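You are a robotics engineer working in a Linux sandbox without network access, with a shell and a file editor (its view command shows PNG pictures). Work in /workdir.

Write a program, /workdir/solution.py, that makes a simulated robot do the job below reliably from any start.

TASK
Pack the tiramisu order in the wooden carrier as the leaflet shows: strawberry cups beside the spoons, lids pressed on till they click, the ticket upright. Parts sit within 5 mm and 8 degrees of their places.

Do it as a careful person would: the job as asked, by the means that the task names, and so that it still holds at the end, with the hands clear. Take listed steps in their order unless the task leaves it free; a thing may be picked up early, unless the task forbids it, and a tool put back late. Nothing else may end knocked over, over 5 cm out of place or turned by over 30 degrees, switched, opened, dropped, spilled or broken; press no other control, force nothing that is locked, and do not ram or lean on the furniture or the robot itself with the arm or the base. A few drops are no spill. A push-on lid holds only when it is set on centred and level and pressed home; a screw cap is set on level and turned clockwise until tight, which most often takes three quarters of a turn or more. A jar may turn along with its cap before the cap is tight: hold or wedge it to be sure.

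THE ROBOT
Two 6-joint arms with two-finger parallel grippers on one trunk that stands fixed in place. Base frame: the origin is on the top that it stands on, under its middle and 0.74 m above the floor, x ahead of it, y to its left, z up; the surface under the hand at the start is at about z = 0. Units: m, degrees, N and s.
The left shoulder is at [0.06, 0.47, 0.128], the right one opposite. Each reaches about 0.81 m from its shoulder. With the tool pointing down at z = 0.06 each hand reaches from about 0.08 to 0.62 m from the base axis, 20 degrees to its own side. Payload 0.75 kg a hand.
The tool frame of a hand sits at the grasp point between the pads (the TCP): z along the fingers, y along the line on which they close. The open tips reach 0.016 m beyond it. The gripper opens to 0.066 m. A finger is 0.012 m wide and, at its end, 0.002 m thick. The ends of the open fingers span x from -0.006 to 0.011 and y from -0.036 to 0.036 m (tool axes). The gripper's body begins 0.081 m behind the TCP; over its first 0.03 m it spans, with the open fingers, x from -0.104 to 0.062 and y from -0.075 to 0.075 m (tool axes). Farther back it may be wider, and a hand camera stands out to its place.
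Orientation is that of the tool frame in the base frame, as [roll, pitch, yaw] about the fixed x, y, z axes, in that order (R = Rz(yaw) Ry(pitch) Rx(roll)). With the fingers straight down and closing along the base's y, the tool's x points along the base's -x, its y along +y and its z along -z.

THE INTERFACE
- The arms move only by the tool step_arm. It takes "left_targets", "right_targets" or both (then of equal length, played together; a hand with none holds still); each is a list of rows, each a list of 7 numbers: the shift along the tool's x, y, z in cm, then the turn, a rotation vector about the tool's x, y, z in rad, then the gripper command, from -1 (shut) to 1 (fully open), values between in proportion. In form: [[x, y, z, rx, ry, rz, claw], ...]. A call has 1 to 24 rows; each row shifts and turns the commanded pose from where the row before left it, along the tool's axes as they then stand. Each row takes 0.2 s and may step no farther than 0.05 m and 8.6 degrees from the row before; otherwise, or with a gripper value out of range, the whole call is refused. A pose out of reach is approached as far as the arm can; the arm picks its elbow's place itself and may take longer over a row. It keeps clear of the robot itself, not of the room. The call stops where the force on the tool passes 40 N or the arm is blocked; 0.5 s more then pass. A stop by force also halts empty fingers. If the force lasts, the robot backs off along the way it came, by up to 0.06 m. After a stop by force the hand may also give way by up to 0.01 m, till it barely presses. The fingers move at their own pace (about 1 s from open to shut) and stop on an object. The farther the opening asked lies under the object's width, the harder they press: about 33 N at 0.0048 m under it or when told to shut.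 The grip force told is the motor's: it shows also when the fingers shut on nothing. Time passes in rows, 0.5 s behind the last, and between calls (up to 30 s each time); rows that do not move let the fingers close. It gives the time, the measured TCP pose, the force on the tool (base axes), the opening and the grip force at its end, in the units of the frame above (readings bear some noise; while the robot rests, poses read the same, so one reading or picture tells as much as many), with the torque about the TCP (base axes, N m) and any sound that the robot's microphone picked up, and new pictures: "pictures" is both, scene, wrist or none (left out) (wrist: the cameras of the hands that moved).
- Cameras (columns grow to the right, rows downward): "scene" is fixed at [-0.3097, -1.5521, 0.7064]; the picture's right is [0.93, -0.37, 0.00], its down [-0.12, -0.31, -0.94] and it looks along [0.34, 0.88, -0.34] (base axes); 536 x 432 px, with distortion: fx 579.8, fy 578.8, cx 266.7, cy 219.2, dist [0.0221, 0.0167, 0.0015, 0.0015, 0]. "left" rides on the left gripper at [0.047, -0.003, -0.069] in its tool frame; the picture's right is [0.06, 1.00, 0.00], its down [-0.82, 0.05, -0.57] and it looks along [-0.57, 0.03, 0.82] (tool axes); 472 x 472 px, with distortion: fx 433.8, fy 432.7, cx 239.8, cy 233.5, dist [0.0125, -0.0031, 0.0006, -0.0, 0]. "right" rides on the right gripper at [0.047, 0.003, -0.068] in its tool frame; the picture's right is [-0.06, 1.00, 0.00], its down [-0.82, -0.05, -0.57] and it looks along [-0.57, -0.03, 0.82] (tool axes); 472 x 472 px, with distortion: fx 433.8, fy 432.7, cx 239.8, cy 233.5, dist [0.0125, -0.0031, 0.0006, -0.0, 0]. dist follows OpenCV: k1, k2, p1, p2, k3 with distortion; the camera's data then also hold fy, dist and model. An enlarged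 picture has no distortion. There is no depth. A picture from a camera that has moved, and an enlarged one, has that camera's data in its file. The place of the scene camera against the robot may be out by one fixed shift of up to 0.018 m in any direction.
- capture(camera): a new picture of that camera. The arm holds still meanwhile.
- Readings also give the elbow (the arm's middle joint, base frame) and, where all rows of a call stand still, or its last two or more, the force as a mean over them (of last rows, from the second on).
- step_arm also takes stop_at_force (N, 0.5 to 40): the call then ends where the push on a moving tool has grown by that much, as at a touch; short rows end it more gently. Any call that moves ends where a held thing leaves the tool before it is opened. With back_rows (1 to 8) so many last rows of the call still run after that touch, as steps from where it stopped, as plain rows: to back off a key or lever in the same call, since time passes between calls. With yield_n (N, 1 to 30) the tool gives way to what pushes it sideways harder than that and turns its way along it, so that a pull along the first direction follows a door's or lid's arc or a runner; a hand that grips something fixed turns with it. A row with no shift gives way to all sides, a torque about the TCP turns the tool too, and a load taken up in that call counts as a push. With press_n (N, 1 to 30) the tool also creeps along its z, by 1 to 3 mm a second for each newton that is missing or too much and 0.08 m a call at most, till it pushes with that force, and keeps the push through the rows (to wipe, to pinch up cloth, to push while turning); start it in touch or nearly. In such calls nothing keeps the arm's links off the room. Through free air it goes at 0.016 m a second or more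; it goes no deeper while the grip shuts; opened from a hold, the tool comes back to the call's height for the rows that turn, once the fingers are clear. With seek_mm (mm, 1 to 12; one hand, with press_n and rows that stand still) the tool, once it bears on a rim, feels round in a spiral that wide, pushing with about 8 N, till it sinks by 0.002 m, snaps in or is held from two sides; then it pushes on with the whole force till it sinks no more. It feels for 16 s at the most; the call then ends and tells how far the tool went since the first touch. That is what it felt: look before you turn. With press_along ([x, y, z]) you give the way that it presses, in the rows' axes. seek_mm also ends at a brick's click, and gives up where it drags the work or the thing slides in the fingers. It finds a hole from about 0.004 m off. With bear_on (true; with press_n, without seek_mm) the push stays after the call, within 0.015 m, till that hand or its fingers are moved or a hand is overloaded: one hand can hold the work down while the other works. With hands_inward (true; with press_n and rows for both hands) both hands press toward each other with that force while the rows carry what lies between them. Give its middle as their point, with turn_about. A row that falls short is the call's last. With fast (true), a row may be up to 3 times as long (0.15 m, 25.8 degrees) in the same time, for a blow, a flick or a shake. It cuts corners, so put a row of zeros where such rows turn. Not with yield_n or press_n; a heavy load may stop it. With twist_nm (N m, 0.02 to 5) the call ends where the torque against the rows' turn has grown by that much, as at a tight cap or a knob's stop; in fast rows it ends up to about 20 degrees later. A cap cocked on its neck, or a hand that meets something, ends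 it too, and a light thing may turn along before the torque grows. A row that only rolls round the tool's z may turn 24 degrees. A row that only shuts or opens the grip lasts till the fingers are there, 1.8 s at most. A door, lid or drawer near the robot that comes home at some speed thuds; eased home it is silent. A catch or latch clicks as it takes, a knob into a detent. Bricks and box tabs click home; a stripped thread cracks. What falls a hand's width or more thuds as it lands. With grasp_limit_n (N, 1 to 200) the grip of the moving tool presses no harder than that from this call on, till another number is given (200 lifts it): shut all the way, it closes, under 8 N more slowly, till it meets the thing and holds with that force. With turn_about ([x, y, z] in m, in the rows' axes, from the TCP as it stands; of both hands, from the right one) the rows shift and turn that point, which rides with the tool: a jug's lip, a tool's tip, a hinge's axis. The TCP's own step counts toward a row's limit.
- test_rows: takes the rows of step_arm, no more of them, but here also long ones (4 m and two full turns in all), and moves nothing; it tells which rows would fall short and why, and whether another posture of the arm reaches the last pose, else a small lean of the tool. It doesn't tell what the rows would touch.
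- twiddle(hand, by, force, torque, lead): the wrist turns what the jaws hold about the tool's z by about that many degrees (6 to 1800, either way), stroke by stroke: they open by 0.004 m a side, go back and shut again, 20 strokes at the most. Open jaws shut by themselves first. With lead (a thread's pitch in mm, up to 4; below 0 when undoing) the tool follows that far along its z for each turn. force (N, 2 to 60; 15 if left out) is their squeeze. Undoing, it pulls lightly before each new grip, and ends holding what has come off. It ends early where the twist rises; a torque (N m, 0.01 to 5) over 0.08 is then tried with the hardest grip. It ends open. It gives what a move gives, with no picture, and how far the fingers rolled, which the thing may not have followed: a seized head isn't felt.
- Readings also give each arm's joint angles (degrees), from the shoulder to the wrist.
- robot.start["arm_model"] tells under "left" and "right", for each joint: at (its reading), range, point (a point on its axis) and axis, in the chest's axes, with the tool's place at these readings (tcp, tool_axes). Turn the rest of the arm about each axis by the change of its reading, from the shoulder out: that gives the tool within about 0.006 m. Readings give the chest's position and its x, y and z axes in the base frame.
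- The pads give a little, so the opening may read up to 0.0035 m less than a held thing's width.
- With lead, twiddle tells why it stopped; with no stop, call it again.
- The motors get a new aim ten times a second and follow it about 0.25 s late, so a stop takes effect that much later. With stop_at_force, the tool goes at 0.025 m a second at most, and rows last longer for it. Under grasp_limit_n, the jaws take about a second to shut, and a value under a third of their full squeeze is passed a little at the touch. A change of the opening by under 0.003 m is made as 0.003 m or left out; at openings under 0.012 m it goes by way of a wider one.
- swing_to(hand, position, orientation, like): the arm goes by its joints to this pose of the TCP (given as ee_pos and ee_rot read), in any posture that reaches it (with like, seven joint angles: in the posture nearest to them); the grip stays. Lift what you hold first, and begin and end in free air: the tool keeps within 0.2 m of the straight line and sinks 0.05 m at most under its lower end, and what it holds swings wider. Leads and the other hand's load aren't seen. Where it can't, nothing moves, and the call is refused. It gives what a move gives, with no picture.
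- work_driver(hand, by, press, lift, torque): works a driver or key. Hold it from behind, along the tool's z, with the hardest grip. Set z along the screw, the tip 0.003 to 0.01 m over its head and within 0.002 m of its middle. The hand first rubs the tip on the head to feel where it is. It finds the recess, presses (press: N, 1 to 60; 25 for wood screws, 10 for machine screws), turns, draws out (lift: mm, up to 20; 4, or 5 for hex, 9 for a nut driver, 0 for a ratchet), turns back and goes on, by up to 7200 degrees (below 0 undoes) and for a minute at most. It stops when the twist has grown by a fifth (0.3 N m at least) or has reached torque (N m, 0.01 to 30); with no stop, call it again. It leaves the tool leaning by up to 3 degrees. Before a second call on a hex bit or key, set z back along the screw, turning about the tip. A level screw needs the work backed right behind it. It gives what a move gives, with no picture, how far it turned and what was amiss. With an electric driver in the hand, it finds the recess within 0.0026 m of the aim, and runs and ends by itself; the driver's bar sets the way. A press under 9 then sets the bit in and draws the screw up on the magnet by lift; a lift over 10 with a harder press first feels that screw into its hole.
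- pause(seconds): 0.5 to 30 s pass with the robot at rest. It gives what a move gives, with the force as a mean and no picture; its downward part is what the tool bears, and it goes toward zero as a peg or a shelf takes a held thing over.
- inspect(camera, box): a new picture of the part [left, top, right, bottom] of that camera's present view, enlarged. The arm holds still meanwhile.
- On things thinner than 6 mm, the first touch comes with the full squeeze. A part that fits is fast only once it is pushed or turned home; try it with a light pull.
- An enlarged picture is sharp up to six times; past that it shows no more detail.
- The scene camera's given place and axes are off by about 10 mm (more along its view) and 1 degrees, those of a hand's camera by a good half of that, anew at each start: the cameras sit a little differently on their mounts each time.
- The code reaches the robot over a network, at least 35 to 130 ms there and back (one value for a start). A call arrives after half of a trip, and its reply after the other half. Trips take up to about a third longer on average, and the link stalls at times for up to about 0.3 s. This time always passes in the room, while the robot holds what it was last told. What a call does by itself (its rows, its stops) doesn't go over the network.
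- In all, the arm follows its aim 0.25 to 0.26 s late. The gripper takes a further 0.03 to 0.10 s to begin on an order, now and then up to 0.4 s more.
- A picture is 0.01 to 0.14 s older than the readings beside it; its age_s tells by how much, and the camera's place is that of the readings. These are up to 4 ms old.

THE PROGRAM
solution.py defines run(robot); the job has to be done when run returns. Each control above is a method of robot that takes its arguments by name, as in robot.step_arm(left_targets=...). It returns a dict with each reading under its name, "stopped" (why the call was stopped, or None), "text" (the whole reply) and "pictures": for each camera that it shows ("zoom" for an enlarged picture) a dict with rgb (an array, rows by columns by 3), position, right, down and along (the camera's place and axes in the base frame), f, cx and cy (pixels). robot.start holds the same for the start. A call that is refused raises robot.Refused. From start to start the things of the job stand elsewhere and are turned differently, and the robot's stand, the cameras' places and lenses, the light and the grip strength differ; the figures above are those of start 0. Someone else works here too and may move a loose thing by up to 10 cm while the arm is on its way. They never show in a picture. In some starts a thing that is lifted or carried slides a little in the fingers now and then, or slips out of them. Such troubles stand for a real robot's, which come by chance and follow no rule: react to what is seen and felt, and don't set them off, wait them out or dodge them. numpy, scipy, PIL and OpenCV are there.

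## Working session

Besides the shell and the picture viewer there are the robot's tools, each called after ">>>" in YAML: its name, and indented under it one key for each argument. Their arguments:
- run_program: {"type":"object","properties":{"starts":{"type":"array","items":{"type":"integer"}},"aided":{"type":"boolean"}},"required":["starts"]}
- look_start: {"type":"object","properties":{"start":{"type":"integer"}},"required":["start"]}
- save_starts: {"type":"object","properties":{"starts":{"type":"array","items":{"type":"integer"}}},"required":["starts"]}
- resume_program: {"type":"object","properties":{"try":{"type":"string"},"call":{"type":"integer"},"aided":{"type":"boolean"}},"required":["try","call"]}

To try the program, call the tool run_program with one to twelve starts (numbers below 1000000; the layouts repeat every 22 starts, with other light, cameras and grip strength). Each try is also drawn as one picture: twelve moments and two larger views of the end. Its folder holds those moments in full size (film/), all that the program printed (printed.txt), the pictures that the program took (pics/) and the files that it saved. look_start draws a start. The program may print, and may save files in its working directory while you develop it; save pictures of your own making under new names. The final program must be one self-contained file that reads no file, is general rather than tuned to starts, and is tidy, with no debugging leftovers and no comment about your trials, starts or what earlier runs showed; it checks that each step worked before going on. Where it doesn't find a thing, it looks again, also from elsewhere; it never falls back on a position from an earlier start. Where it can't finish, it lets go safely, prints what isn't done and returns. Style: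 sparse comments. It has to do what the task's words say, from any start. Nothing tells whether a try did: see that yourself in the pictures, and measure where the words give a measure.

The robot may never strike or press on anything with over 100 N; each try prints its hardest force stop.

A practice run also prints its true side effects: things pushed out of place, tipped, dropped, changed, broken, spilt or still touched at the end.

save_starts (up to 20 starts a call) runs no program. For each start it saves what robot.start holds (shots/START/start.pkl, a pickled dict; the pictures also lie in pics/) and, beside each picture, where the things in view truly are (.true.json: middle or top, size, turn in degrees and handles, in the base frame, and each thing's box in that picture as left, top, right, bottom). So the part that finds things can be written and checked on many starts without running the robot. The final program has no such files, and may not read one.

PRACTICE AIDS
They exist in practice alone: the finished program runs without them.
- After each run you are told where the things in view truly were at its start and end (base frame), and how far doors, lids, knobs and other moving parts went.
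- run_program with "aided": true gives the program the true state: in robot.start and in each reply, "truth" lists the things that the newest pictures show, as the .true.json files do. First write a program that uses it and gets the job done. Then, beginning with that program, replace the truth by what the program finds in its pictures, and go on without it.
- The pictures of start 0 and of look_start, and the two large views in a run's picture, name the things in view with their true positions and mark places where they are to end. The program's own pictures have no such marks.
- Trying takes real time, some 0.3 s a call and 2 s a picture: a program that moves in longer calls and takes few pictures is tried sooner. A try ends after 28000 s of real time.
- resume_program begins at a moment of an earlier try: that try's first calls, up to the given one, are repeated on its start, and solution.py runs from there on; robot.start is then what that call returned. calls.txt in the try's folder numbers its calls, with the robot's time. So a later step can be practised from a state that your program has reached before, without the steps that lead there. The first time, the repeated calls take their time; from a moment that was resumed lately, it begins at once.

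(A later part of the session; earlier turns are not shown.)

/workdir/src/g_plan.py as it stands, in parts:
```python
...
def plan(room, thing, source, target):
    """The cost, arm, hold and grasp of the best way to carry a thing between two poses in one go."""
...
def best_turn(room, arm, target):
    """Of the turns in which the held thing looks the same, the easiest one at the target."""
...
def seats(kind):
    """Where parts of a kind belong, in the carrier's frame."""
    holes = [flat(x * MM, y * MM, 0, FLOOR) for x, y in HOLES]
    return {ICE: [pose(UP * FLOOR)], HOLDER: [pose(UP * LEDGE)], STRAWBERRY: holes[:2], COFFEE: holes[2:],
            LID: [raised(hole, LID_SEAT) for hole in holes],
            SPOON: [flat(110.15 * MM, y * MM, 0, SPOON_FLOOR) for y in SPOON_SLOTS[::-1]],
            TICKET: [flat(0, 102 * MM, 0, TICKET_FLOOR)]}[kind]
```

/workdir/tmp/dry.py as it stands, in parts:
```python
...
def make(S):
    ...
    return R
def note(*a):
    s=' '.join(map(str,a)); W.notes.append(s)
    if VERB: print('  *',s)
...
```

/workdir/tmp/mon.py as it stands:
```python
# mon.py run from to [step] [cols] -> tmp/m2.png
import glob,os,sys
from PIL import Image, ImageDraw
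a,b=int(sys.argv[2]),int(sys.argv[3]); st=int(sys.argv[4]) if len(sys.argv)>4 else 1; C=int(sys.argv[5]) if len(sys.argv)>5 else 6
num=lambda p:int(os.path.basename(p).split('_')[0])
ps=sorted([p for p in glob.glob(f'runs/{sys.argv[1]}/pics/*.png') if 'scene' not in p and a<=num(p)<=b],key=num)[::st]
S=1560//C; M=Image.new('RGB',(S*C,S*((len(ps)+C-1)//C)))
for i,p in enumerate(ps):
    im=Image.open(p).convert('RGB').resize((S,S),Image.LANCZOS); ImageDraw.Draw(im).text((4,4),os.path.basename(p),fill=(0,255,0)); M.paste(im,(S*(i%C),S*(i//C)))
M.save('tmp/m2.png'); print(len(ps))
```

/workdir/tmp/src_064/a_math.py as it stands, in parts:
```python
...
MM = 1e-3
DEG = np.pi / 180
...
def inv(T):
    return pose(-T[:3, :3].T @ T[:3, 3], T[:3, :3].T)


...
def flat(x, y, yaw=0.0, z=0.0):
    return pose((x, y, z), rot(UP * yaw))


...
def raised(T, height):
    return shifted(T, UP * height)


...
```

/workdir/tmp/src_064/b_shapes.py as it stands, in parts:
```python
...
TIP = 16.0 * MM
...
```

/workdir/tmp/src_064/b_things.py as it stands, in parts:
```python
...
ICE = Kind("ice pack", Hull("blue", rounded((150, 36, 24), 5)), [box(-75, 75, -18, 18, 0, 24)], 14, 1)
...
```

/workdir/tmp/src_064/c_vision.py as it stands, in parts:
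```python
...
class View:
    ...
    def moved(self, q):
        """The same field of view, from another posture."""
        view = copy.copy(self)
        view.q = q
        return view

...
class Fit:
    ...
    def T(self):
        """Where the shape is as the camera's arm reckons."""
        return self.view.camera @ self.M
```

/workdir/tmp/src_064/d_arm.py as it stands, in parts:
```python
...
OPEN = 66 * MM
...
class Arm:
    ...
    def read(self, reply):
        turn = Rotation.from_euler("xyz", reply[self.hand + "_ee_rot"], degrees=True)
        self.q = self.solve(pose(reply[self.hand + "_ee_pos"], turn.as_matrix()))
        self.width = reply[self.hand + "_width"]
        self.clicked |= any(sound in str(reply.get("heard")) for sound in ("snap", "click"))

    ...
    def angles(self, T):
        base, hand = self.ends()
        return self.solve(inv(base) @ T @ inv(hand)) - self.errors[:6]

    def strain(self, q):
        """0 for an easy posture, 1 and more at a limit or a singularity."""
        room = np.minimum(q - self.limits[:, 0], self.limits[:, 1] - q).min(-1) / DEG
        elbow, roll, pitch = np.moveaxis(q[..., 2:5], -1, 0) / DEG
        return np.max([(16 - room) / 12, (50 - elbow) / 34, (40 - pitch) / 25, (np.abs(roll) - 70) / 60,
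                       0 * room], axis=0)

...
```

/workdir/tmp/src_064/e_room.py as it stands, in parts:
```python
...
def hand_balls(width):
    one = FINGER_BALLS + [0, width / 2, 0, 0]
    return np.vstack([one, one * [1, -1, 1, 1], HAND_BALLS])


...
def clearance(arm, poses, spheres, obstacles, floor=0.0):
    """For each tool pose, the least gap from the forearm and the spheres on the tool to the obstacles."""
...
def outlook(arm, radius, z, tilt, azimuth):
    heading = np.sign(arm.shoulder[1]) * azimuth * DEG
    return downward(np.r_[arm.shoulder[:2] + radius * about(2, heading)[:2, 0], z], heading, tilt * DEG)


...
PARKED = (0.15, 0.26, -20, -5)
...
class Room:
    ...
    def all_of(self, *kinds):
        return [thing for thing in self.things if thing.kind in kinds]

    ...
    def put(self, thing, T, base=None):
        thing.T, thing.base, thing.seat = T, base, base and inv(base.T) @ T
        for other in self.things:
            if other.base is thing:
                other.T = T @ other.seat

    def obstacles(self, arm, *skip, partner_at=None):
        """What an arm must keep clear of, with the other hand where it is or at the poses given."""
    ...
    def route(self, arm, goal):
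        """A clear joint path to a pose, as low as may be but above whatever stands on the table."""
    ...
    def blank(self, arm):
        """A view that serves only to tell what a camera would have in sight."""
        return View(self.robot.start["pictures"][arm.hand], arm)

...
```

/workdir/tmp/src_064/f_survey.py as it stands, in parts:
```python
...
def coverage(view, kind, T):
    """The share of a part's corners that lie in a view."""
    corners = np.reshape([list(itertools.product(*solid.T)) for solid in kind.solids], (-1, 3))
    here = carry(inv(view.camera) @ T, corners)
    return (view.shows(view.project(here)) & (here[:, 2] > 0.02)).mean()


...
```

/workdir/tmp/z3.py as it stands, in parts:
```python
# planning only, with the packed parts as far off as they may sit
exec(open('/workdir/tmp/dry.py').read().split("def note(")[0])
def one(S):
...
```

>>> run_program:
  starts: [7986,7989,7991,7993,7996,7999,8000,8002,8003,8004,8006,8007]

```text
start 7986: the program ran to its end; ended at 1096 s after 774 calls; force stops 0; side effects: none; picture: runs/068_start7986/film.png
truly, at the start (base frame, m): wooden dessert carrier middle [0.331, 0.049, 0.02], turned -90.0 degrees; ice pack middle [0.249, 0.537, 0.012], turned -105.0 degrees; card pot holder middle [0.279, 0.31, 0.029], turned 170.0 degrees; coffee tiramisu cup middle [0.163, -0.015, 0.03], turned 14.0 degrees; strawberry tiramisu cup middle [0.238, -0.121, 0.03], turned 66.0 degrees; coffee tiramisu cup middle [0.345, -0.115, 0.03], turned -39.0 degrees; strawberry tiramisu cup middle [0.335, -0.212, 0.03], turned -148.0 degrees; wooden dessert spoon middle [0.503, 0.465, 0.053], turned -90.0 degrees; wooden dessert spoon middle [0.503, 0.425, 0.053], turned -90.0 degrees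; wooden dessert spoon middle [0.497, 0.385, 0.053], turned -90.0 degrees; wooden dessert spoon middle [0.503, 0.345, 0.053], turned -90.0 degrees; order ticket middle [0.502, 0.265, 0.049], turned -90.0 degrees; domed lid middle [0.193, -0.303, 0.008], turned 133.0 degrees; domed lid middle [0.433, -0.426, 0.008], turned -30.0 degrees; domed lid middle [0.444, -0.148, 0.008], turned -82.0 degrees; domed lid middle [0.469, -0.259, 0.008], turned -108.0 degrees
truly, at the end (base frame, m): wooden dessert carrier middle [0.331, 0.049, 0.02], turned -90.0 degrees; ice pack middle [0.324, 0.058, 0.017], turned 90.0 degrees; card pot holder middle [0.324, 0.06, 0.06], turned 90.0 degrees; strawberry tiramisu cup middle [0.276, 0.016, 0.035], turned 21.0 degrees; coffee tiramisu cup middle [0.277, 0.104, 0.035], turned -68.0 degrees; strawberry tiramisu cup middle [0.373, 0.017, 0.035], turned 169.0 degrees; wooden dessert spoon middle [0.303, -0.05, 0.055], turned -89.0 degrees; wooden dessert spoon middle [0.266, -0.052, 0.055], turned -89.0 degrees; wooden dessert spoon middle [0.348, -0.053, 0.055], turned -90.0 degrees; wooden dessert spoon middle [0.386, -0.052, 0.055], turned -89.0 degrees; order ticket middle [0.426, 0.059, 0.063], turned -90.0 degrees; domed lid middle [0.277, 0.104, 0.066], turned -61.0 degrees; domed lid middle [0.372, 0.102, 0.066], turned 30.0 degrees; domed lid middle [0.276, 0.016, 0.066], turned -82.0 degrees; domed lid middle [0.373, 0.017, 0.066], turned -121.0 degrees; bread tray middle [0.255, -0.81, 0.015], turned -90.0 degrees

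start 7989: the program ran to its end; ended at 1108 s after 808 calls; force stops 0; side effects: none; picture: runs/068_start7989/film.png
truly, at the start (base frame, m): wooden dessert carrier middle [0.297, -0.032, 0.02], turned -88.0 degrees; ice pack middle [0.266, 0.441, 0.012], turned 152.0 degrees; card pot holder middle [0.215, 0.226, 0.029], turned 64.0 degrees; coffee tiramisu cup middle [0.072, -0.297, 0.03], turned 131.0 degrees; strawberry tiramisu cup middle [0.205, -0.402, 0.03], turned 117.0 degrees; coffee tiramisu cup middle [0.122, -0.089, 0.03], turned -38.0 degrees; strawberry tiramisu cup middle [0.197, -0.258, 0.03], turned -157.0 degrees; wooden dessert spoon middle [0.402, 0.365, 0.053], turned -90.0 degrees; wooden dessert spoon middle [0.402, 0.325, 0.053], turned -90.0 degrees; wooden dessert spoon middle [0.397, 0.285, 0.053], turned -90.0 degrees; wooden dessert spoon middle [0.403, 0.245, 0.053], turned -90.0 degrees; order ticket middle [0.402, 0.165, 0.049], turned -90.0 degrees; domed lid middle [0.218, -0.501, 0.008], turned 44.0 degrees; domed lid middle [0.413, -0.431, 0.008], turned -118.0 degrees; domed lid middle [0.373, -0.224, 0.008], turned -60.0 degrees; domed lid middle [0.361, -0.344, 0.008], turned -78.0 degrees
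truly, at the end (base frame, m): wooden dessert carrier middle [0.297, -0.032, 0.02], turned -88.0 degrees; ice pack middle [0.29, -0.021, 0.017], turned -88.0 degrees; card pot holder middle [0.288, -0.022, 0.06], turned 92.0 degrees; coffee tiramisu cup middle [0.333, 0.021, 0.035], turned 128.0 degrees; strawberry tiramisu cup middle [0.24, -0.066, 0.035], turned 119.0 degrees; coffee tiramisu cup middle [0.24, 0.02, 0.035], turned 26.0 degrees; strawberry tiramisu cup middle [0.338, -0.063, 0.035], turned 161.0 degrees; wooden dessert spoon middle [0.237, -0.134, 0.055], turned -88.0 degrees; wooden dessert spoon middle [0.352, -0.131, 0.055], turned -87.0 degrees; wooden dessert spoon middle [0.276, -0.134, 0.055], turned -88.0 degrees; wooden dessert spoon middle [0.311, -0.131, 0.055], turned -88.0 degrees; order ticket middle [0.39, -0.018, 0.063], turned -87.0 degrees; domed lid middle [0.24, 0.02, 0.066], turned 30.0 degrees; domed lid middle [0.333, 0.021, 0.066], turned -71.0 degrees; domed lid middle [0.338, -0.063, 0.066], turned -73.0 degrees; domed lid middle [0.24, -0.066, 0.066], turned -60.0 degrees

start 7991: the program ran to its end; ended at 1024 s after 776 calls; force stops 0; side effects: none; picture: runs/068_start7991/film.png
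truly, at the start (base frame, m): wooden dessert carrier middle [0.294, 0.089, 0.02], turned 101.0 degrees; ice pack middle [0.372, 0.597, 0.012], turned 128.0 degrees; card pot holder middle [0.285, 0.364, 0.029], turned -139.0 degrees; coffee tiramisu cup middle [0.185, -0.124, 0.03], turned 108.0 degrees; strawberry tiramisu cup middle [0.269, -0.167, 0.03], turned -69.0 degrees; coffee tiramisu cup middle [0.367, -0.131, 0.03], turned 0.0 degrees; strawberry tiramisu cup middle [0.377, -0.219, 0.03], turned 52.0 degrees; wooden dessert spoon middle [0.502, 0.465, 0.053], turned -90.0 degrees; wooden dessert spoon middle [0.502, 0.425, 0.053], turned -90.0 degrees; wooden dessert spoon middle [0.497, 0.385, 0.053], turned -90.0 degrees; wooden dessert spoon middle [0.502, 0.345, 0.053], turned -90.0 degrees; order ticket middle [0.501, 0.265, 0.049], turned -90.0 degrees; domed lid middle [0.158, -0.286, 0.008], turned -85.0 degrees; domed lid middle [0.274, -0.385, 0.008], turned 158.0 degrees; domed lid middle [0.454, -0.115, 0.008], turned -84.0 degrees; domed lid middle [0.471, -0.243, 0.008], turned -123.0 degrees
truly, at the end (base frame, m): wooden dessert carrier middle [0.294, 0.089, 0.02], turned 101.0 degrees; card pot holder middle [0.304, 0.082, 0.06], turned 101.0 degrees; coffee tiramisu cup middle [0.264, 0.033, 0.035], turned 73.0 degrees; strawberry tiramisu cup middle [0.343, 0.134, 0.035], turned -133.0 degrees; strawberry tiramisu cup middle [0.25, 0.115, 0.035], turned 49.0 degrees; wooden dessert spoon middle [0.261, 0.184, 0.055], turned -79.0 degrees; wooden dessert spoon middle [0.299, 0.192, 0.055], turned -79.0 degrees; wooden dessert spoon middle [0.339, 0.2, 0.055], turned -79.0 degrees; order ticket middle [0.201, 0.061, 0.063],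 turned 101.0 degrees; domed lid middle [0.264, 0.033, 0.066], turned -90.0 degrees; domed lid middle [0.36, 0.049, 0.066], turned -178.0 degrees; domed lid middle [0.25, 0.115, 0.066], turned -74.0 degrees; domed lid middle [0.343, 0.134, 0.066], turned -158.0 degrees; bread tray middle [0.255, -0.81, 0.015], turned -90.0 degrees

start 7993: the program ran to its end; ended at 1147 s after 794 calls; force stops 0; side effects: none; picture: runs/068_start7993/film.png
truly, at the start (base frame, m): wooden dessert carrier middle [0.316, 0.09, 0.02], turned -92.0 degrees; ice pack middle [0.474, 0.524, 0.012], turned -176.0 degrees; card pot holder middle [0.254, 0.366, 0.029], turned 178.0 degrees; coffee tiramisu cup middle [0.263, -0.105, 0.03], turned 74.0 degrees; strawberry tiramisu cup middle [0.202, -0.192, 0.03], turned 90.0 degrees; coffee tiramisu cup middle [0.377, -0.075, 0.03], turned -38.0 degrees; strawberry tiramisu cup middle [0.29, -0.191, 0.03], turned 42.0 degrees; wooden dessert spoon middle [0.502, 0.465, 0.053], turned -90.0 degrees; wooden dessert spoon middle [0.502, 0.425, 0.053], turned -90.0 degrees; wooden dessert spoon middle [0.497, 0.385, 0.053], turned -90.0 degrees; wooden dessert spoon middle [0.502, 0.345, 0.053], turned -90.0 degrees; order ticket middle [0.501, 0.265, 0.049], turned -90.0 degrees; domed lid middle [0.122, -0.318, 0.008], turned -135.0 degrees; domed lid middle [0.433, -0.328, 0.008], turned 5.0 degrees; domed lid middle [0.474, -0.068, 0.008], turned 89.0 degrees; domed lid middle [0.429, -0.219, 0.008], turned 174.0 degrees
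truly, at the end (base frame, m): wooden dessert carrier middle [0.316, 0.09, 0.02], turned -92.0 degrees; card pot holder middle [0.31, 0.101, 0.06], turned 88.0 degrees; coffee tiramisu cup middle [0.264, 0.146, 0.035], turned 102.0 degrees; strawberry tiramisu cup middle [0.259, 0.061, 0.035], turned 72.0 degrees; strawberry tiramisu cup middle [0.357, 0.058, 0.035], turned -65.0 degrees; wooden dessert spoon middle [0.368, -0.013, 0.055], turned -92.0 degrees; wooden dessert spoon middle [0.324, -0.011, 0.055], turned -92.0 degrees; wooden dessert spoon middle [0.284, -0.01, 0.055], turned -92.0 degrees; wooden dessert spoon middle [0.248, -0.006, 0.055], turned -92.0 degrees; order ticket middle [0.411, 0.096, 0.063], turned -92.0 degrees; domed lid middle [0.264, 0.146, 0.066], turned 34.0 degrees; domed lid middle [0.359, 0.142, 0.066], turned 78.0 degrees; domed lid middle [0.357, 0.058, 0.066], turned 60.0 degrees; domed lid middle [0.259, 0.061, 0.066], turned -173.0 degrees

start 7996: the program ran to its end; ended at 1019 s after 776 calls; force stops 0; side effects: none; picture: runs/068_start7996/film.png
truly, at the start (base frame, m): wooden dessert carrier middle [0.319, -0.011, 0.02], turned -91.0 degrees; ice pack middle [0.488, 0.473, 0.012], turned 12.0 degrees; card pot holder middle [0.251, 0.264, 0.029], turned 180.0 degrees; coffee tiramisu cup middle [0.109, -0.093, 0.03], turned -162.0 degrees; strawberry tiramisu cup middle [0.268, -0.292, 0.03], turned 105.0 degrees; coffee tiramisu cup middle [0.352, -0.233, 0.03], turned -84.0 degrees; strawberry tiramisu cup middle [0.355, -0.379, 0.03], turned -117.0 degrees; wooden dessert spoon middle [0.502, 0.365, 0.053], turned -90.0 degrees; wooden dessert spoon middle [0.502, 0.325,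 0.053], turned -90.0 degrees; wooden dessert spoon middle [0.497, 0.285, 0.053], turned -90.0 degrees; wooden dessert spoon middle [0.503, 0.245, 0.053], turned -90.0 degrees; order ticket middle [0.502, 0.165, 0.049], turned -90.0 degrees; domed lid middle [0.25, -0.413, 0.008], turned -74.0 degrees; domed lid middle [0.325, -0.529, 0.008], turned 36.0 degrees; domed lid middle [0.478, -0.218, 0.008], turned -106.0 degrees; domed lid middle [0.443, -0.327, 0.008], turned 148.0 degrees
truly, at the end (base frame, m): wooden dessert carrier middle [0.319, -0.011, 0.02], turned -91.0 degrees; ice pack middle [0.311, -0.001, 0.017], turned -91.0 degrees; card pot holder middle [0.312, 0.0, 0.06], turned 90.0 degrees; coffee tiramisu cup middle [0.264, 0.043, 0.035], turned 124.0 degrees; strawberry tiramisu cup middle [0.36, -0.042, 0.035], turned 75.0 degrees; coffee tiramisu cup middle [0.361, 0.042, 0.035], turned -100.0 degrees; strawberry tiramisu cup middle [0.262, -0.043, 0.035], turned -104.0 degrees; wooden dessert spoon middle [0.253, -0.111, 0.055], turned -90.0 degrees; wooden dessert spoon middle [0.372, -0.112, 0.055], turned -91.0 degrees; wooden dessert spoon middle [0.292, -0.111, 0.055], turned -91.0 degrees; wooden dessert spoon middle [0.332, -0.112, 0.055], turned -91.0 degrees; order ticket middle [0.413, -0.003, 0.063], turned -91.0 degrees; domed lid middle [0.36, -0.042, 0.066], turned -61.0 degrees; domed lid middle [0.262, -0.043, 0.066], turned 95.0 degrees; domed lid middle [0.361, 0.042, 0.066], turned -92.0 degrees; domed lid middle [0.264, 0.043, 0.066], turned 163.0 degrees

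start 7999: the program ran to its end; ended at 1108 s after 805 calls; force stops 0; side effects: none; picture: runs/068_start7999/film.png
truly, at the start (base frame, m): wooden dessert carrier middle [0.395, 0.071, 0.02], turned -74.0 degrees; ice pack middle [0.318, 0.546, 0.012], turned -143.0 degrees; card pot holder middle [0.257, 0.345, 0.029], turned 64.0 degrees; strawberry tiramisu cup middle [0.268, -0.137, 0.03], turned -47.0 degrees; coffee tiramisu cup middle [0.366, -0.158, 0.03], turned -10.0 degrees; strawberry tiramisu cup middle [0.298, -0.234, 0.03], turned -86.0 degrees; wooden dessert spoon middle [0.503, 0.465, 0.053], turned -90.0 degrees; wooden dessert spoon middle [0.503, 0.425, 0.053], turned -90.0 degrees; wooden dessert spoon middle [0.497, 0.385, 0.053], turned -90.0 degrees; wooden dessert spoon middle [0.503, 0.345, 0.053], turned -90.0 degrees; order ticket middle [0.502, 0.265, 0.049], turned -90.0 degrees; domed lid middle [0.13, -0.335, 0.008], turned 103.0 degrees; domed lid middle [0.326, -0.367, 0.008], turned 117.0 degrees; domed lid middle [0.463, -0.169, 0.008], turned -76.0 degrees; domed lid middle [0.488, -0.306, 0.008], turned 78.0 degrees; leaflet middle [0.639, -0.02, 0.133], turned -90.0 degrees
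truly, at the end (base frame, m): wooden dessert carrier middle [0.396, 0.072, 0.02], turned -74.0 degrees; ice pack middle [0.386, 0.08, 0.017], turned 106.0 degrees; card pot holder middle [0.386, 0.081, 0.06], turned 106.0 degrees; coffee tiramisu cup middle [0.42, 0.133, 0.035], turned 87.0 degrees; strawberry tiramisu cup middle [0.445, 0.052, 0.035], turned 29.0 degrees; coffee tiramisu cup middle [0.329, 0.108, 0.035], turned -39.0 degrees; wooden dessert spoon middle [0.36, -0.043, 0.055], turned -74.0 degrees; wooden dessert spoon middle [0.438, -0.02, 0.055], turned -74.0 degrees; wooden dessert spoon middle [0.476, -0.01, 0.055], turned -73.0 degrees; order ticket middle [0.485, 0.107, 0.063], turned -74.0 degrees; domed lid middle [0.329, 0.108, 0.066], turned -105.0 degrees; domed lid middle [0.42, 0.133, 0.066], turned 73.0 degrees; domed lid middle [0.445, 0.052, 0.066], turned -133.0 degrees; domed lid middle [0.353, 0.028, 0.066], turned 124.0 degrees; bread tray middle [0.255, -0.81, 0.015], turned -90.0 degrees

start 8000: the program ran to its end; ended at 194 s after 95 calls; force stops 0; side effects: none; picture: runs/068_start8000/film.png
truly, at the start (base frame, m): wooden dessert carrier middle [0.369, 0.067, 0.02], turned -94.0 degrees; ice pack middle [0.2, 0.587, 0.012], turned -66.0 degrees; card pot holder middle [0.314, 0.359, 0.029], turned 30.0 degrees; coffee tiramisu cup middle [0.201, -0.056, 0.03], turned 109.0 degrees; coffee tiramisu cup middle [0.388, -0.126, 0.03], turned -2.0 degrees; strawberry tiramisu cup middle [0.204, -0.227, 0.03], turned -86.0 degrees; wooden dessert spoon middle [0.503, 0.465, 0.053], turned -90.0 degrees; wooden dessert spoon middle [0.503, 0.425, 0.053], turned -90.0 degrees; wooden dessert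 spoon middle [0.497, 0.385, 0.053], turned -90.0 degrees; wooden dessert spoon middle [0.503, 0.345, 0.053], turned -90.0 degrees; order ticket middle [0.502, 0.265, 0.049], turned -90.0 degrees; domed lid middle [0.195, -0.386, 0.008], turned -170.0 degrees; domed lid middle [0.388, -0.363, 0.008], turned -95.0 degrees; domed lid middle [0.46, -0.115, 0.008], turned -87.0 degrees; domed lid middle [0.414, -0.213, 0.008], turned 13.0 degrees; leaflet middle [0.622, -0.064, 0.133], turned -91.0 degrees
truly, at the end (base frame, m): wooden dessert carrier middle [0.369, 0.067, 0.02], turned -94.0 degrees; ice pack middle [0.2, 0.587, 0.012], turned -66.0 degrees; card pot holder middle [0.314, 0.359, 0.029], turned 30.0 degrees; coffee tiramisu cup middle [0.201, -0.056, 0.03], turned 109.0 degrees; coffee tiramisu cup middle [0.388, -0.126, 0.03], turned -2.0 degrees; strawberry tiramisu cup middle [0.204, -0.227, 0.03], turned -86.0 degrees; wooden dessert spoon middle [0.503, 0.465, 0.053], turned -90.0 degrees; wooden dessert spoon middle [0.503, 0.425, 0.053], turned -90.0 degrees; wooden dessert spoon middle [0.497, 0.385, 0.053], turned -90.0 degrees; wooden dessert spoon middle [0.503, 0.345, 0.053], turned -90.0 degrees; order ticket middle [0.502, 0.265, 0.049], turned -90.0 degrees; domed lid middle [0.195, -0.386, 0.008], turned -170.0 degrees; domed lid middle [0.388, -0.363, 0.008], turned -95.0 degrees; domed lid middle [0.46, -0.115, 0.008], turned -87.0 degrees; domed lid middle [0.414, -0.213, 0.008], turned 13.0 degrees; bread tray middle [0.255, -0.81, 0.015], turned -90.0 degrees
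Stopped, as the ice pack isn't found. Not packed: ice pack, pot holder, strawberry cup, strawberry cup, coffee cup, coffee cup, lid, lid, lid, lid, spoon, spoon, spoon, spoon, ticket.

start 8002: the program ran to its end; ended at 161 s after 72 calls; force stops 0; side effects: none; picture: runs/068_start8002/film.png
truly, at the start (base frame, m): wooden dessert carrier middle [0.306, 0.12, 0.02], turned -81.0 degrees; ice pack middle [0.25, 0.564, 0.012], turned 126.0 degrees; card pot holder middle [0.29, 0.369, 0.029], turned -166.0 degrees; coffee tiramisu cup middle [0.141, -0.01, 0.03], turned 167.0 degrees; strawberry tiramisu cup middle [0.055, -0.123, 0.03], turned 65.0 degrees; coffee tiramisu cup middle [0.302, -0.097, 0.03], turned 9.0 degrees; strawberry tiramisu cup middle [0.164, -0.218, 0.03], turned 68.0 degrees; wooden dessert spoon middle [0.453, 0.465, 0.053], turned -90.0 degrees; wooden dessert spoon middle [0.453, 0.425, 0.053], turned -90.0 degrees; wooden dessert spoon middle [0.447, 0.385, 0.053], turned -90.0 degrees; wooden dessert spoon middle [0.453, 0.345, 0.053], turned -90.0 degrees; order ticket middle [0.452, 0.265, 0.049], turned -90.0 degrees; domed lid middle [0.035, -0.271, 0.008], turned 99.0 degrees; domed lid middle [0.305, -0.266, 0.008], turned 82.0 degrees; domed lid middle [0.42, -0.197, 0.008], turned -13.0 degrees; domed lid middle [0.423, -0.306, 0.008], turned 115.0 degrees
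truly, at the end (base frame, m): wooden dessert carrier middle [0.306, 0.12, 0.02], turned -81.0 degrees; ice pack middle [0.162, 0.587, 0.012], turned 126.0 degrees; card pot holder middle [0.29, 0.369, 0.029], turned -166.0 degrees; coffee tiramisu cup middle [0.141, -0.01, 0.03], turned 167.0 degrees; strawberry tiramisu cup middle [0.055, -0.123, 0.03], turned 65.0 degrees; coffee tiramisu cup middle [0.302, -0.097, 0.03], turned 9.0 degrees; strawberry tiramisu cup middle [0.164, -0.218, 0.03], turned 68.0 degrees; wooden dessert spoon middle [0.453, 0.465, 0.053], turned -90.0 degrees; wooden dessert spoon middle [0.453, 0.425, 0.053], turned -90.0 degrees; wooden dessert spoon middle [0.447, 0.385, 0.053], turned -90.0 degrees; wooden dessert spoon middle [0.453, 0.345, 0.053], turned -90.0 degrees; order ticket middle [0.452, 0.265, 0.049], turned -90.0 degrees; domed lid middle [0.035, -0.271, 0.008], turned 99.0 degrees; domed lid middle [0.305, -0.266, 0.008], turned 82.0 degrees; domed lid middle [0.42, -0.197, 0.008], turned -13.0 degrees; domed lid middle [0.423, -0.306, 0.008], turned 115.0 degrees
Stopped, as something is where the left hand should go. Not packed: ice pack, pot holder, strawberry cup, strawberry cup, coffee cup, coffee cup, lid, lid, lid, lid, spoon, spoon, spoon, spoon, ticket.

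start 8003: the program ran to its end; ended at 1241 s after 897 calls; force stops 0; side effects: none; picture: runs/068_start8003/film.png
truly, at the start (base frame, m): wooden dessert carrier middle [0.411, -0.024, 0.02], turned -94.0 degrees; ice pack middle [0.256, 0.42, 0.012], turned 89.0 degrees; card pot holder middle [0.227, 0.228, 0.029], turned -176.0 degrees; coffee tiramisu cup middle [0.224, -0.178, 0.03], turned 129.0 degrees; strawberry tiramisu cup middle [0.242, -0.302, 0.03], turned 100.0 degrees; coffee tiramisu cup middle [0.362, -0.227, 0.03], turned 48.0 degrees; strawberry tiramisu cup middle [0.338, -0.334, 0.03], turned 41.0 degrees; wooden dessert spoon middle [0.503, 0.365, 0.053], turned -90.0 degrees; wooden dessert spoon middle [0.503, 0.325, 0.053], turned -90.0 degrees; wooden dessert spoon middle [0.497, 0.285, 0.053], turned -90.0 degrees; wooden dessert spoon middle [0.503, 0.245, 0.053], turned -90.0 degrees; order ticket middle [0.502, 0.165, 0.049], turned -90.0 degrees; domed lid middle [0.155, -0.271, 0.008], turned -99.0 degrees; domed lid middle [0.209, -0.432, 0.008], turned -71.0 degrees; domed lid middle [0.449, -0.216, 0.008], turned -107.0 degrees; domed lid middle [0.434, -0.369, 0.008], turned -124.0 degrees
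truly, at the end (base frame, m): wooden dessert carrier middle [0.411, -0.025, 0.02], turned -94.0 degrees; card pot holder middle [0.404, -0.015, 0.06], turned 86.0 degrees; coffee tiramisu cup middle [0.359, 0.03, 0.035], turned 94.0 degrees; strawberry tiramisu cup middle [0.448, -0.061, 0.035], turned 65.0 degrees; coffee tiramisu cup middle [0.455, 0.024, 0.035], turned 15.0 degrees; strawberry tiramisu cup middle [0.352, -0.054, 0.035], turned 34.0 degrees; wooden dessert spoon middle [0.339, -0.122, 0.055], turned -94.0 degrees; wooden dessert spoon middle [0.38, -0.124, 0.055], turned -94.0 degrees; wooden dessert spoon middle [0.419, -0.126, 0.055], turned -94.0 degrees; wooden dessert spoon middle [0.459, -0.127, 0.055], turned -94.0 degrees; order ticket middle [0.508, -0.021, 0.063], turned -94.0 degrees; domed lid middle [0.455, 0.024, 0.066], turned 167.0 degrees; domed lid middle [0.359, 0.03, 0.066], turned 91.0 degrees; domed lid middle [0.352, -0.054, 0.066], turned -95.0 degrees; domed lid middle [0.448, -0.061, 0.066], turned -126.0 degrees

start 8004: the program ran to its end; ended at 1092 s after 785 calls; force stops 0; side effects: none; picture: runs/068_start8004/film.png
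truly, at the start (base frame, m): wooden dessert carrier middle [0.313, -0.028, 0.02], turned -88.0 degrees; ice pack middle [0.299, 0.442, 0.012], turned -137.0 degrees; card pot holder middle [0.152, 0.224, 0.029], turned -21.0 degrees; coffee tiramisu cup middle [0.243, -0.256, 0.03], turned 180.0 degrees; coffee tiramisu cup middle [0.356, -0.21, 0.03], turned 179.0 degrees; strawberry tiramisu cup middle [0.34, -0.283, 0.03], turned 15.0 degrees; wooden dessert spoon middle [0.503, 0.365, 0.053], turned -90.0 degrees; wooden dessert spoon middle [0.503, 0.325, 0.053], turned -90.0 degrees; wooden dessert spoon middle [0.497, 0.285, 0.053], turned -90.0 degrees; wooden dessert spoon middle [0.503, 0.245, 0.053], turned -90.0 degrees; order ticket middle [0.502, 0.165, 0.049], turned -90.0 degrees; domed lid middle [0.236, -0.452, 0.008], turned -157.0 degrees; domed lid middle [0.435, -0.506, 0.008], turned 39.0 degrees; domed lid middle [0.458, -0.249, 0.008], turned -89.0 degrees; domed lid middle [0.411, -0.378, 0.008], turned 59.0 degrees; leaflet middle [0.637, -0.111, 0.133], turned -91.0 degrees
truly, at the end (base frame, m): wooden dessert carrier middle [0.313, -0.027, 0.02], turned -88.0 degrees; card pot holder middle [0.305, -0.017, 0.06], turned -87.0 degrees; coffee tiramisu cup middle [0.353, 0.028, 0.035], turned 167.0 degrees; strawberry tiramisu cup middle [0.355, -0.056, 0.035], turned 8.0 degrees; coffee tiramisu cup middle [0.256, 0.024, 0.035], turned 137.0 degrees; strawberry tiramisu cup middle [0.258, -0.06, 0.035], turned 19.0 degrees; wooden dessert spoon middle [0.252, -0.13, 0.055], turned -88.0 degrees; wooden dessert spoon middle [0.372, -0.125, 0.055], turned -87.0 degrees; wooden dessert spoon middle [0.293, -0.129, 0.055], turned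 -88.0 degrees; wooden dessert spoon middle [0.333, -0.126, 0.055], turned -88.0 degrees; order ticket middle [0.409, -0.015, 0.063], turned -88.0 degrees; domed lid middle [0.256, 0.024, 0.066], turned -109.0 degrees; domed lid middle [0.353, 0.028, 0.066], turned 88.0 degrees; domed lid middle [0.258, -0.06, 0.066], turned -71.0 degrees; domed lid middle [0.355, -0.056, 0.066], turned 79.0 degrees

start 8006: the program ran to its end; ended at 1000 s after 763 calls; force stops 0; side effects: none; picture: runs/068_start8006/film.png
truly, at the start (base frame, m): wooden dessert carrier middle [0.26, -0.026, 0.02], turned -93.0 degrees; ice pack middle [0.262, 0.482, 0.012], turned -151.0 degrees; card pot holder middle [0.262, 0.243, 0.029], turned -116.0 degrees; coffee tiramisu cup middle [0.043, -0.136, 0.03], turned -123.0 degrees; strawberry tiramisu cup middle [0.145, -0.294, 0.03], turned -60.0 degrees; coffee tiramisu cup middle [0.312, -0.194, 0.03], turned -12.0 degrees; strawberry tiramisu cup middle [0.19, -0.201, 0.03], turned 121.0 degrees; wooden dessert spoon middle [0.452, 0.415, 0.053], turned -90.0 degrees; wooden dessert spoon middle [0.452, 0.375, 0.053], turned -90.0 degrees; wooden dessert spoon middle [0.447, 0.335, 0.053], turned -90.0 degrees; wooden dessert spoon middle [0.453, 0.295, 0.053], turned -90.0 degrees; order ticket middle [0.452, 0.215, 0.049], turned -90.0 degrees; domed lid middle [0.274, -0.341, 0.008], turned -175.0 degrees; domed lid middle [0.38, -0.454, 0.008], turned 85.0 degrees; domed lid middle [0.401, -0.243, 0.008], turned -128.0 degrees; domed lid middle [0.49, -0.372, 0.008], turned -79.0 degrees
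truly, at the end (base frame, m): wooden dessert carrier middle [0.26, -0.026, 0.02], turned -93.0 degrees; card pot holder middle [0.253, -0.015, 0.06], turned -93.0 degrees; coffee tiramisu cup middle [0.209, 0.029, 0.035], turned -140.0 degrees; strawberry tiramisu cup middle [0.203, -0.055, 0.035], turned -107.0 degrees; coffee tiramisu cup middle [0.303, 0.024, 0.035], turned -15.0 degrees; strawberry tiramisu cup middle [0.298, -0.059, 0.035], turned 75.0 degrees; wooden dessert spoon middle [0.19, -0.124, 0.055], turned -93.0 degrees; wooden dessert spoon middle [0.226, -0.123, 0.055], turned -93.0 degrees; wooden dessert spoon middle [0.271, -0.127, 0.055], turned -93.0 degrees; wooden dessert spoon middle [0.311, -0.128, 0.055], turned -93.0 degrees; order ticket middle [0.356, -0.019, 0.063], turned -93.0 degrees; domed lid middle [0.203, -0.055, 0.066], turned -163.0 degrees; domed lid middle [0.303, 0.024, 0.066], turned 127.0 degrees; domed lid middle [0.209, 0.029, 0.066], turned -40.0 degrees; domed lid middle [0.298, -0.059, 0.066], turned -65.0 degrees

start 8007: the program ran to its end; ended at 1067 s after 792 calls; force stops 0; side effects: none; picture: runs/068_start8007/film.png
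truly, at the start (base frame, m): wooden dessert carrier middle [0.312, 0.084, 0.02], turned -97.0 degrees; ice pack middle [0.395, 0.571, 0.012], turned 103.0 degrees; card pot holder middle [0.296, 0.334, 0.029], turned -80.0 degrees; coffee tiramisu cup middle [0.201, -0.091, 0.03], turned -168.0 degrees; strawberry tiramisu cup middle [0.116, -0.112, 0.03], turned 80.0 degrees; coffee tiramisu cup middle [0.364, -0.118, 0.03], turned 170.0 degrees; strawberry tiramisu cup middle [0.233, -0.166, 0.03], turned -6.0 degrees; wooden dessert spoon middle [0.503, 0.465, 0.053], turned -90.0 degrees; wooden dessert spoon middle [0.503, 0.425, 0.053], turned -90.0 degrees; wooden dessert spoon middle [0.497, 0.385, 0.053], turned -90.0 degrees; wooden dessert spoon middle [0.503, 0.345, 0.053], turned -90.0 degrees; order ticket middle [0.502, 0.265, 0.049], turned -90.0 degrees; domed lid middle [0.11, -0.291, 0.008], turned 53.0 degrees; domed lid middle [0.366, -0.305, 0.008], turned 140.0 degrees; domed lid middle [0.465, -0.096, 0.008], turned -46.0 degrees; domed lid middle [0.425, -0.215, 0.008], turned -85.0 degrees
truly, at the end (base frame, m): wooden dessert carrier middle [0.312, 0.084, 0.02], turned -97.0 degrees; card pot holder middle [0.306, 0.096, 0.06], turned -97.0 degrees; strawberry tiramisu cup middle [0.252, 0.059, 0.035], turned 29.0 degrees; coffee tiramisu cup middle [0.264, 0.144, 0.035], turned -152.0 degrees; strawberry tiramisu cup middle [0.35, 0.05, 0.035], turned 48.0 degrees; wooden dessert spoon middle [0.351, -0.02, 0.055], turned -97.0 degrees; wooden dessert spoon middle [0.311, -0.016, 0.055], turned -97.0 degrees; wooden dessert spoon middle [0.271, -0.011, 0.055], turned -97.0 degrees; wooden dessert spoon middle [0.235, -0.007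, 0.055], turned -97.0 degrees; order ticket middle [0.409, 0.083, 0.063], turned -97.0 degrees; domed lid middle [0.264, 0.144, 0.066], turned -164.0 degrees; domed lid middle [0.252, 0.059, 0.066], turned 164.0 degrees; domed lid middle [0.35, 0.05, 0.066], turned 30.0 degrees; domed lid middle [0.358, 0.133, 0.066], turned -150.0 degrees
```

```bash
cd /workdir; python3 tmp/mon.py 068_start8000 0 200 1 8; cp tmp/m2.png tmp/m_a.png; python3 tmp/mon.py 068_start8002 55 200 1 6; sed -n '/^def confirm/,/^def orient_rack/p' solution.py; sed -n '/^def scan/,/^def /p' solution.py; grep -n "^ICE = \|^HOLDER = " -A2 solution.py
```

```text
48
12
def confirm(room, thing, views, guesses, cov):
    """Takes the guess that the views bear out best as the thing's pose."""
    kind = thing.kind
    views = best_views(views, kind, guesses[0], 3)
    trials = [[sight(room, view, thing, T, cov) for view in views] for T in guesses]
    fits = max(trials, key=lambda fits: sum(fit.count * fit.support for fit in fits))
    for fit in fits:
        if fit.good and np.linalg.eigvalsh(fit.cov[:2, :2])[-1] < (3 * MM) ** 2:
            T = upright(fit, kind)
            twins = [t for t in room.standing(thing) if t.kind.round and kind.round]
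            if all(apart(T, t.T) > 0.04 for t in twins):
                room.put(thing, T)
                return True
    return False


def orient_rack(room, views, before):
def scan(room, arm, outlooks, opening=OPEN):
    room.park(arm.partner)
    views = []
    for place in outlooks:
        room.travel(arm, outlook(arm, *place), opening)
        views.append(room.look(arm))
    return views


def find_mount(arm, views):
371:ICE = Kind("ice pack", Hull("blue", rounded((150, 36, 24), 5)), [box(-75, 75, -18, 18, 0, 24)], 14, 1)
372-CARD = [box(-92.4, 92.4, -87.4, 87.4, 0, 3), box(-45, 45, -2, 2, 3, 58)]
373:HOLDER = Kind("pot holder", Blocks("card", CARD, holes=[np.array([x, y, 24.5, 3]) * MM for x, y in HOLES]), CARD, 2, 2)
374-STRAWBERRY, COFFEE = cup("strawberry cup", "red"), cup("coffee cup", "cocoa")
375-LID = Kind("lid", Hull("white", turned([(27.8, 0), (28.1, 2), (28.1, 9), (25.8, 14), (23, 16.3)])),
```

View /workdir/tmp/m_a.png

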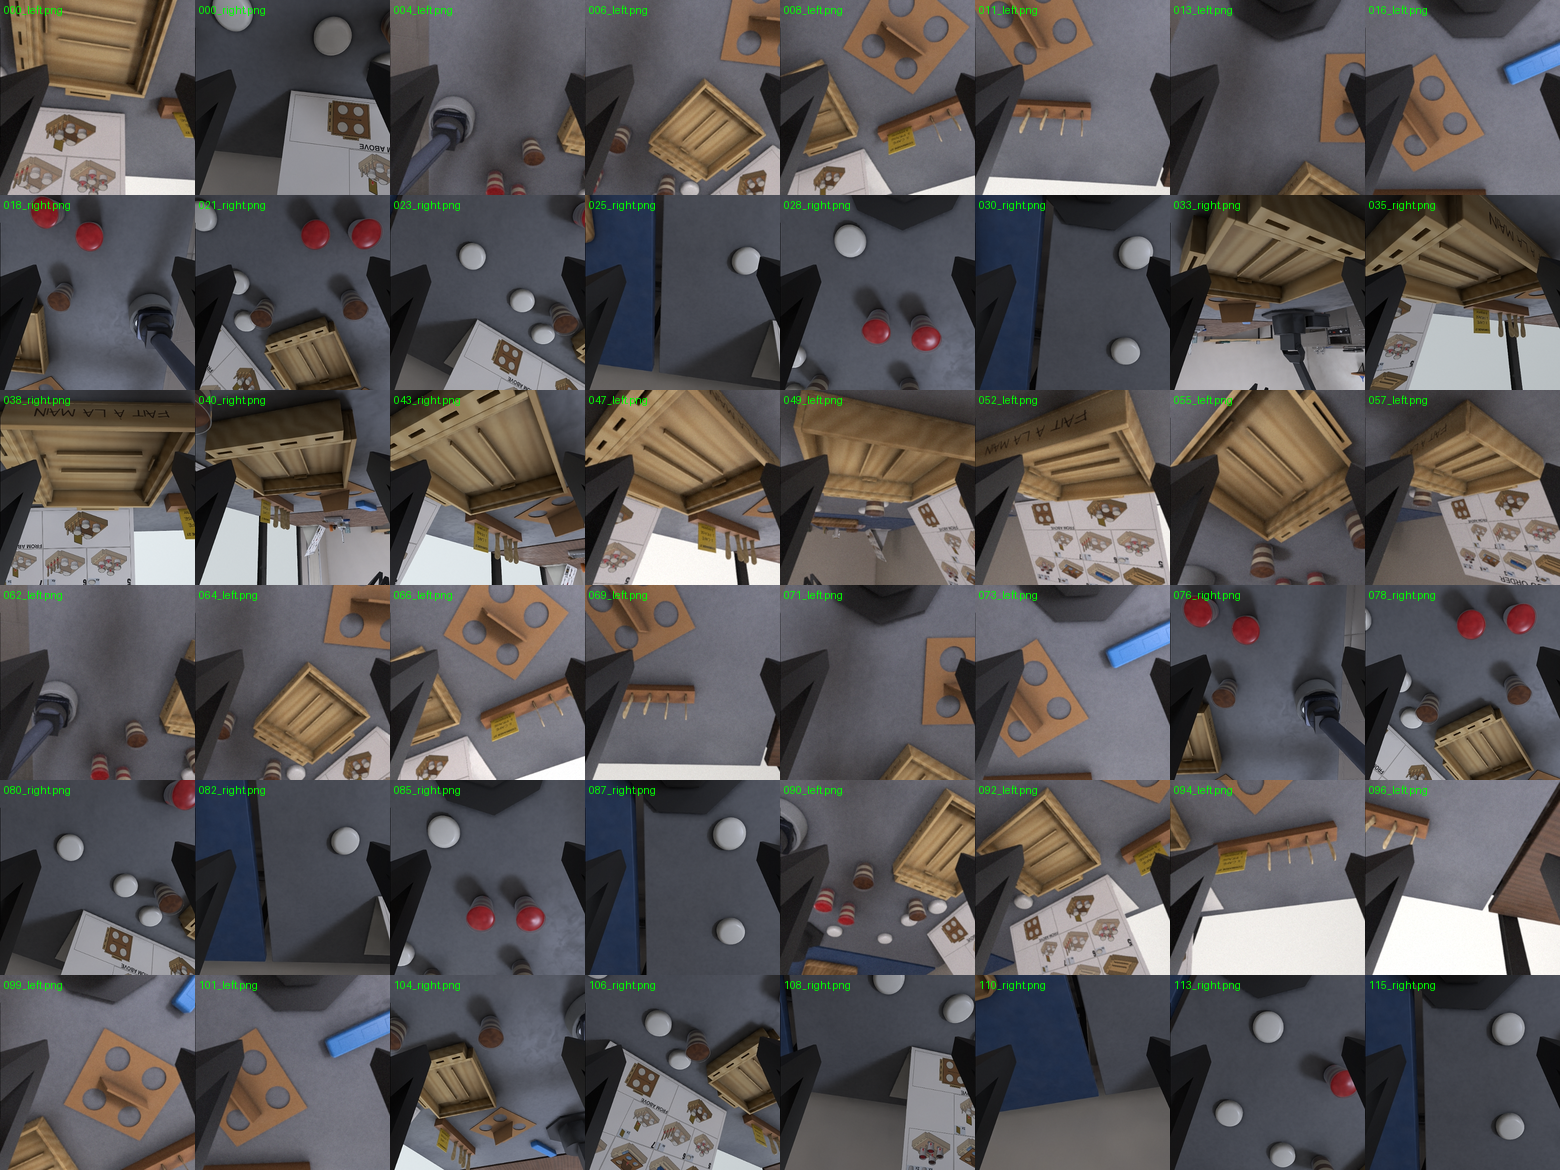

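View /workdir/tmp/m2.png

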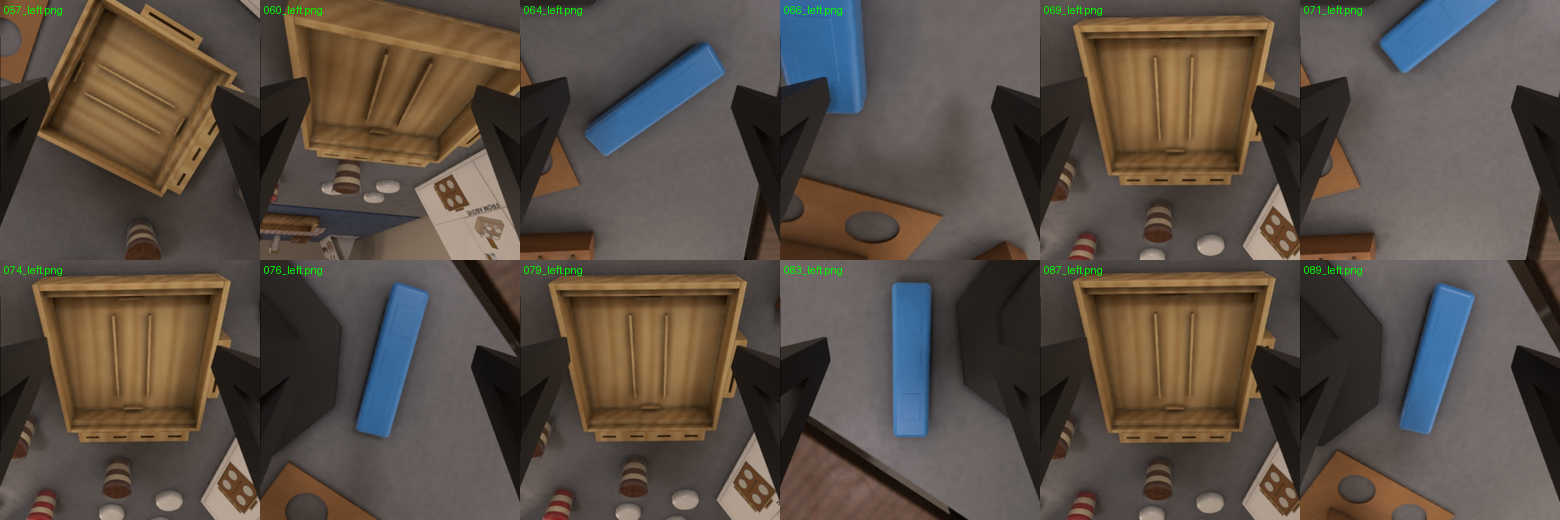

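```bash
cd /workdir && grep -n "OUTLOOKS" src/*.py && cat > tmp/z4.py <<'E'
exec(open('/workdir/tmp/dry.py').read().split("def note(")[0])
R=make(16); a=R.left; t=R.all_of(ICE)[0]; tg=R.carrier.T@seats(ICE)[0]
for arm in R.arms: arm.q=arm.angles(outlook(arm,*PARKED))
def tr(f):
    try: f(); return 'ok'
    except Trouble as e: return str(e)[:12]
for x,y,yaw in [(.162,.587,126),(.160,.585,126),(.164,.589,126),(.158,.583,126),(.166,.591,126),(.17,.595,126),(.2,.587,-66)]:
    R.put(t,flat(x,y,yaw*DEG)); c,arm,hold,g=plan(R,t,t.T,tg)
    if not arm: print(x,y,'no plan'); continue
    gate=.024-hold.height+TIP-hold.pad[2]+2*MM; P=np.array([raised(t.T@g,h) for h in (0,.015,gate+.016,.04,.06,.1)])
    print(x,y,'cost %.2f tilt %.0f'%(c,-np.arcsin(g[2,0])/DEG),*[clearance(a,P,hand_balls(w),R.obstacles(a,t))*1e3 for w in (OPEN,hold.opening)])
    out=[]
    for w in (OPEN,hold.opening):
        a.q=a.angles(outlook(a,*PARKED)); a.width=w; a.load=None; out.append(tr(lambda:R.route(a,P[2])))
    a.q=a.angles(P[3]); a.width=hold.width; a.load,a.hold,a.grip=t,hold,inv(g)
    out.append(tr(lambda:R.route(a,raised(tg@best_turn(R,a,tg)@g,.08)))); a.load=None; a.width=OPEN; print('   ',out)
R=make(14); t=R.all_of(ICE)[0]
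for place in [PARKED,(0.17,0.27,-20,30),(0.2,0.3,-20,30)]:
    for arm in R.arms:
        arm.q=arm.angles(outlook(arm,0.3,0.3,8,12)); T=outlook(arm,*place); print(place,arm.hand,tr(lambda:R.route(arm,T)),'%.2f'%arm.strain(arm.angles(T)),end=' ')
    v=R.blank(R.left).moved(R.left.angles(outlook(R.left,*place)))
    print([coverage(v,ICE,flat(x,y,w*DEG)) for x,y,w in [(.2,.587,-66),(.162,.587,126),(.12,.63,150),(.25,.63,30),(.3,.64,0)]])
E
python3 tmp/z4.py
```

```text
src/e_room.py:115:OUTLOOKS = [(0.27, 0.31, -10, azimuth) for azimuth in (-86, -58, -30, -2)] + [(0.15, 0.26, -20, -65), PARKED]
src/e_room.py:116:OTHER_OUTLOOKS = [(0.3, 0.3, 8, azimuth) for azimuth in (-72, -44, -16, 12)] + [(0.17, 0.27, -20, -35), PARKED]
src/f_survey.py:214:    views = scan(room, arm, OUTLOOKS)
src/f_survey.py:216:    if not (find_mount(arm, views) or find_mount(arm, scan(room, arm, OTHER_OUTLOOKS, 42 * MM))):
src/f_survey.py:281:            views += scan(room, arm, OTHER_OUTLOOKS) if again else first_scan(room, arm)
src/i_job.py:39:    for outlooks, arm in itertools.product((OUTLOOKS, OTHER_OUTLOOKS), room.arms):
0.162 0.587 cost 1.37 tilt -48 [-3.69 -3.69 -3.69 -3.6   0.04 23.15] [ 2.15  2.15  2.15  2.51  6.11 25.6 ]
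    ['something is', 'ok', 'ok']
0.16 0.585 no plan
0.164 0.589 cost 1.06 tilt -48 [-1.13 -1.13 -1.13 -0.96  2.49 23.98] [ 4.75  4.75  4.75  5.18  8.82 27.04]
    ['something is', 'ok', 'ok']
0.158 0.583 no plan
0.166 0.591 cost 0.84 tilt -48 [ 1.45  1.45  1.45  1.69  5.11 25.09] [ 7.35  7.35  7.35  7.86 11.56 28.67]
    ['ok', 'ok', 'ok']
0.17 0.595 cost 0.66 tilt -32 [ 0.58  0.58  1.9   4.09  9.48 27.72] [ 6.81  6.81  7.76 10.13 15.88 32.26]
    ['ok', 'ok', 'ok']
0.2 0.587 cost 0.35 tilt -8 [ 7.63  9.04 11.38 15.14 22.49 38.62] [11.23 15.54 17.4  21.41 28.75 40.  ]
    ['ok', 'ok', 'ok']
(0.15, 0.26, -20, -5) left ok 0.40 (0.15, 0.26, -20, -5) right ok 0.40 [np.float64(0.5), np.float64(0.5), np.float64(0.5), np.float64(0.5), np.float64(0.25)]
(0.17, 0.27, -20, 30) left ok 0.48 (0.17, 0.27, -20, 30) right ok 0.48 [np.float64(1.0), np.float64(1.0), np.float64(0.625), np.float64(1.0), np.float64(1.0)]
(0.2, 0.3, -20, 30) left ok 0.88 (0.2, 0.3, -20, 30) right ok 0.88 [np.float64(1.0), np.float64(1.0), np.float64(0.625), np.float64(1.0), np.float64(1.0)]
```

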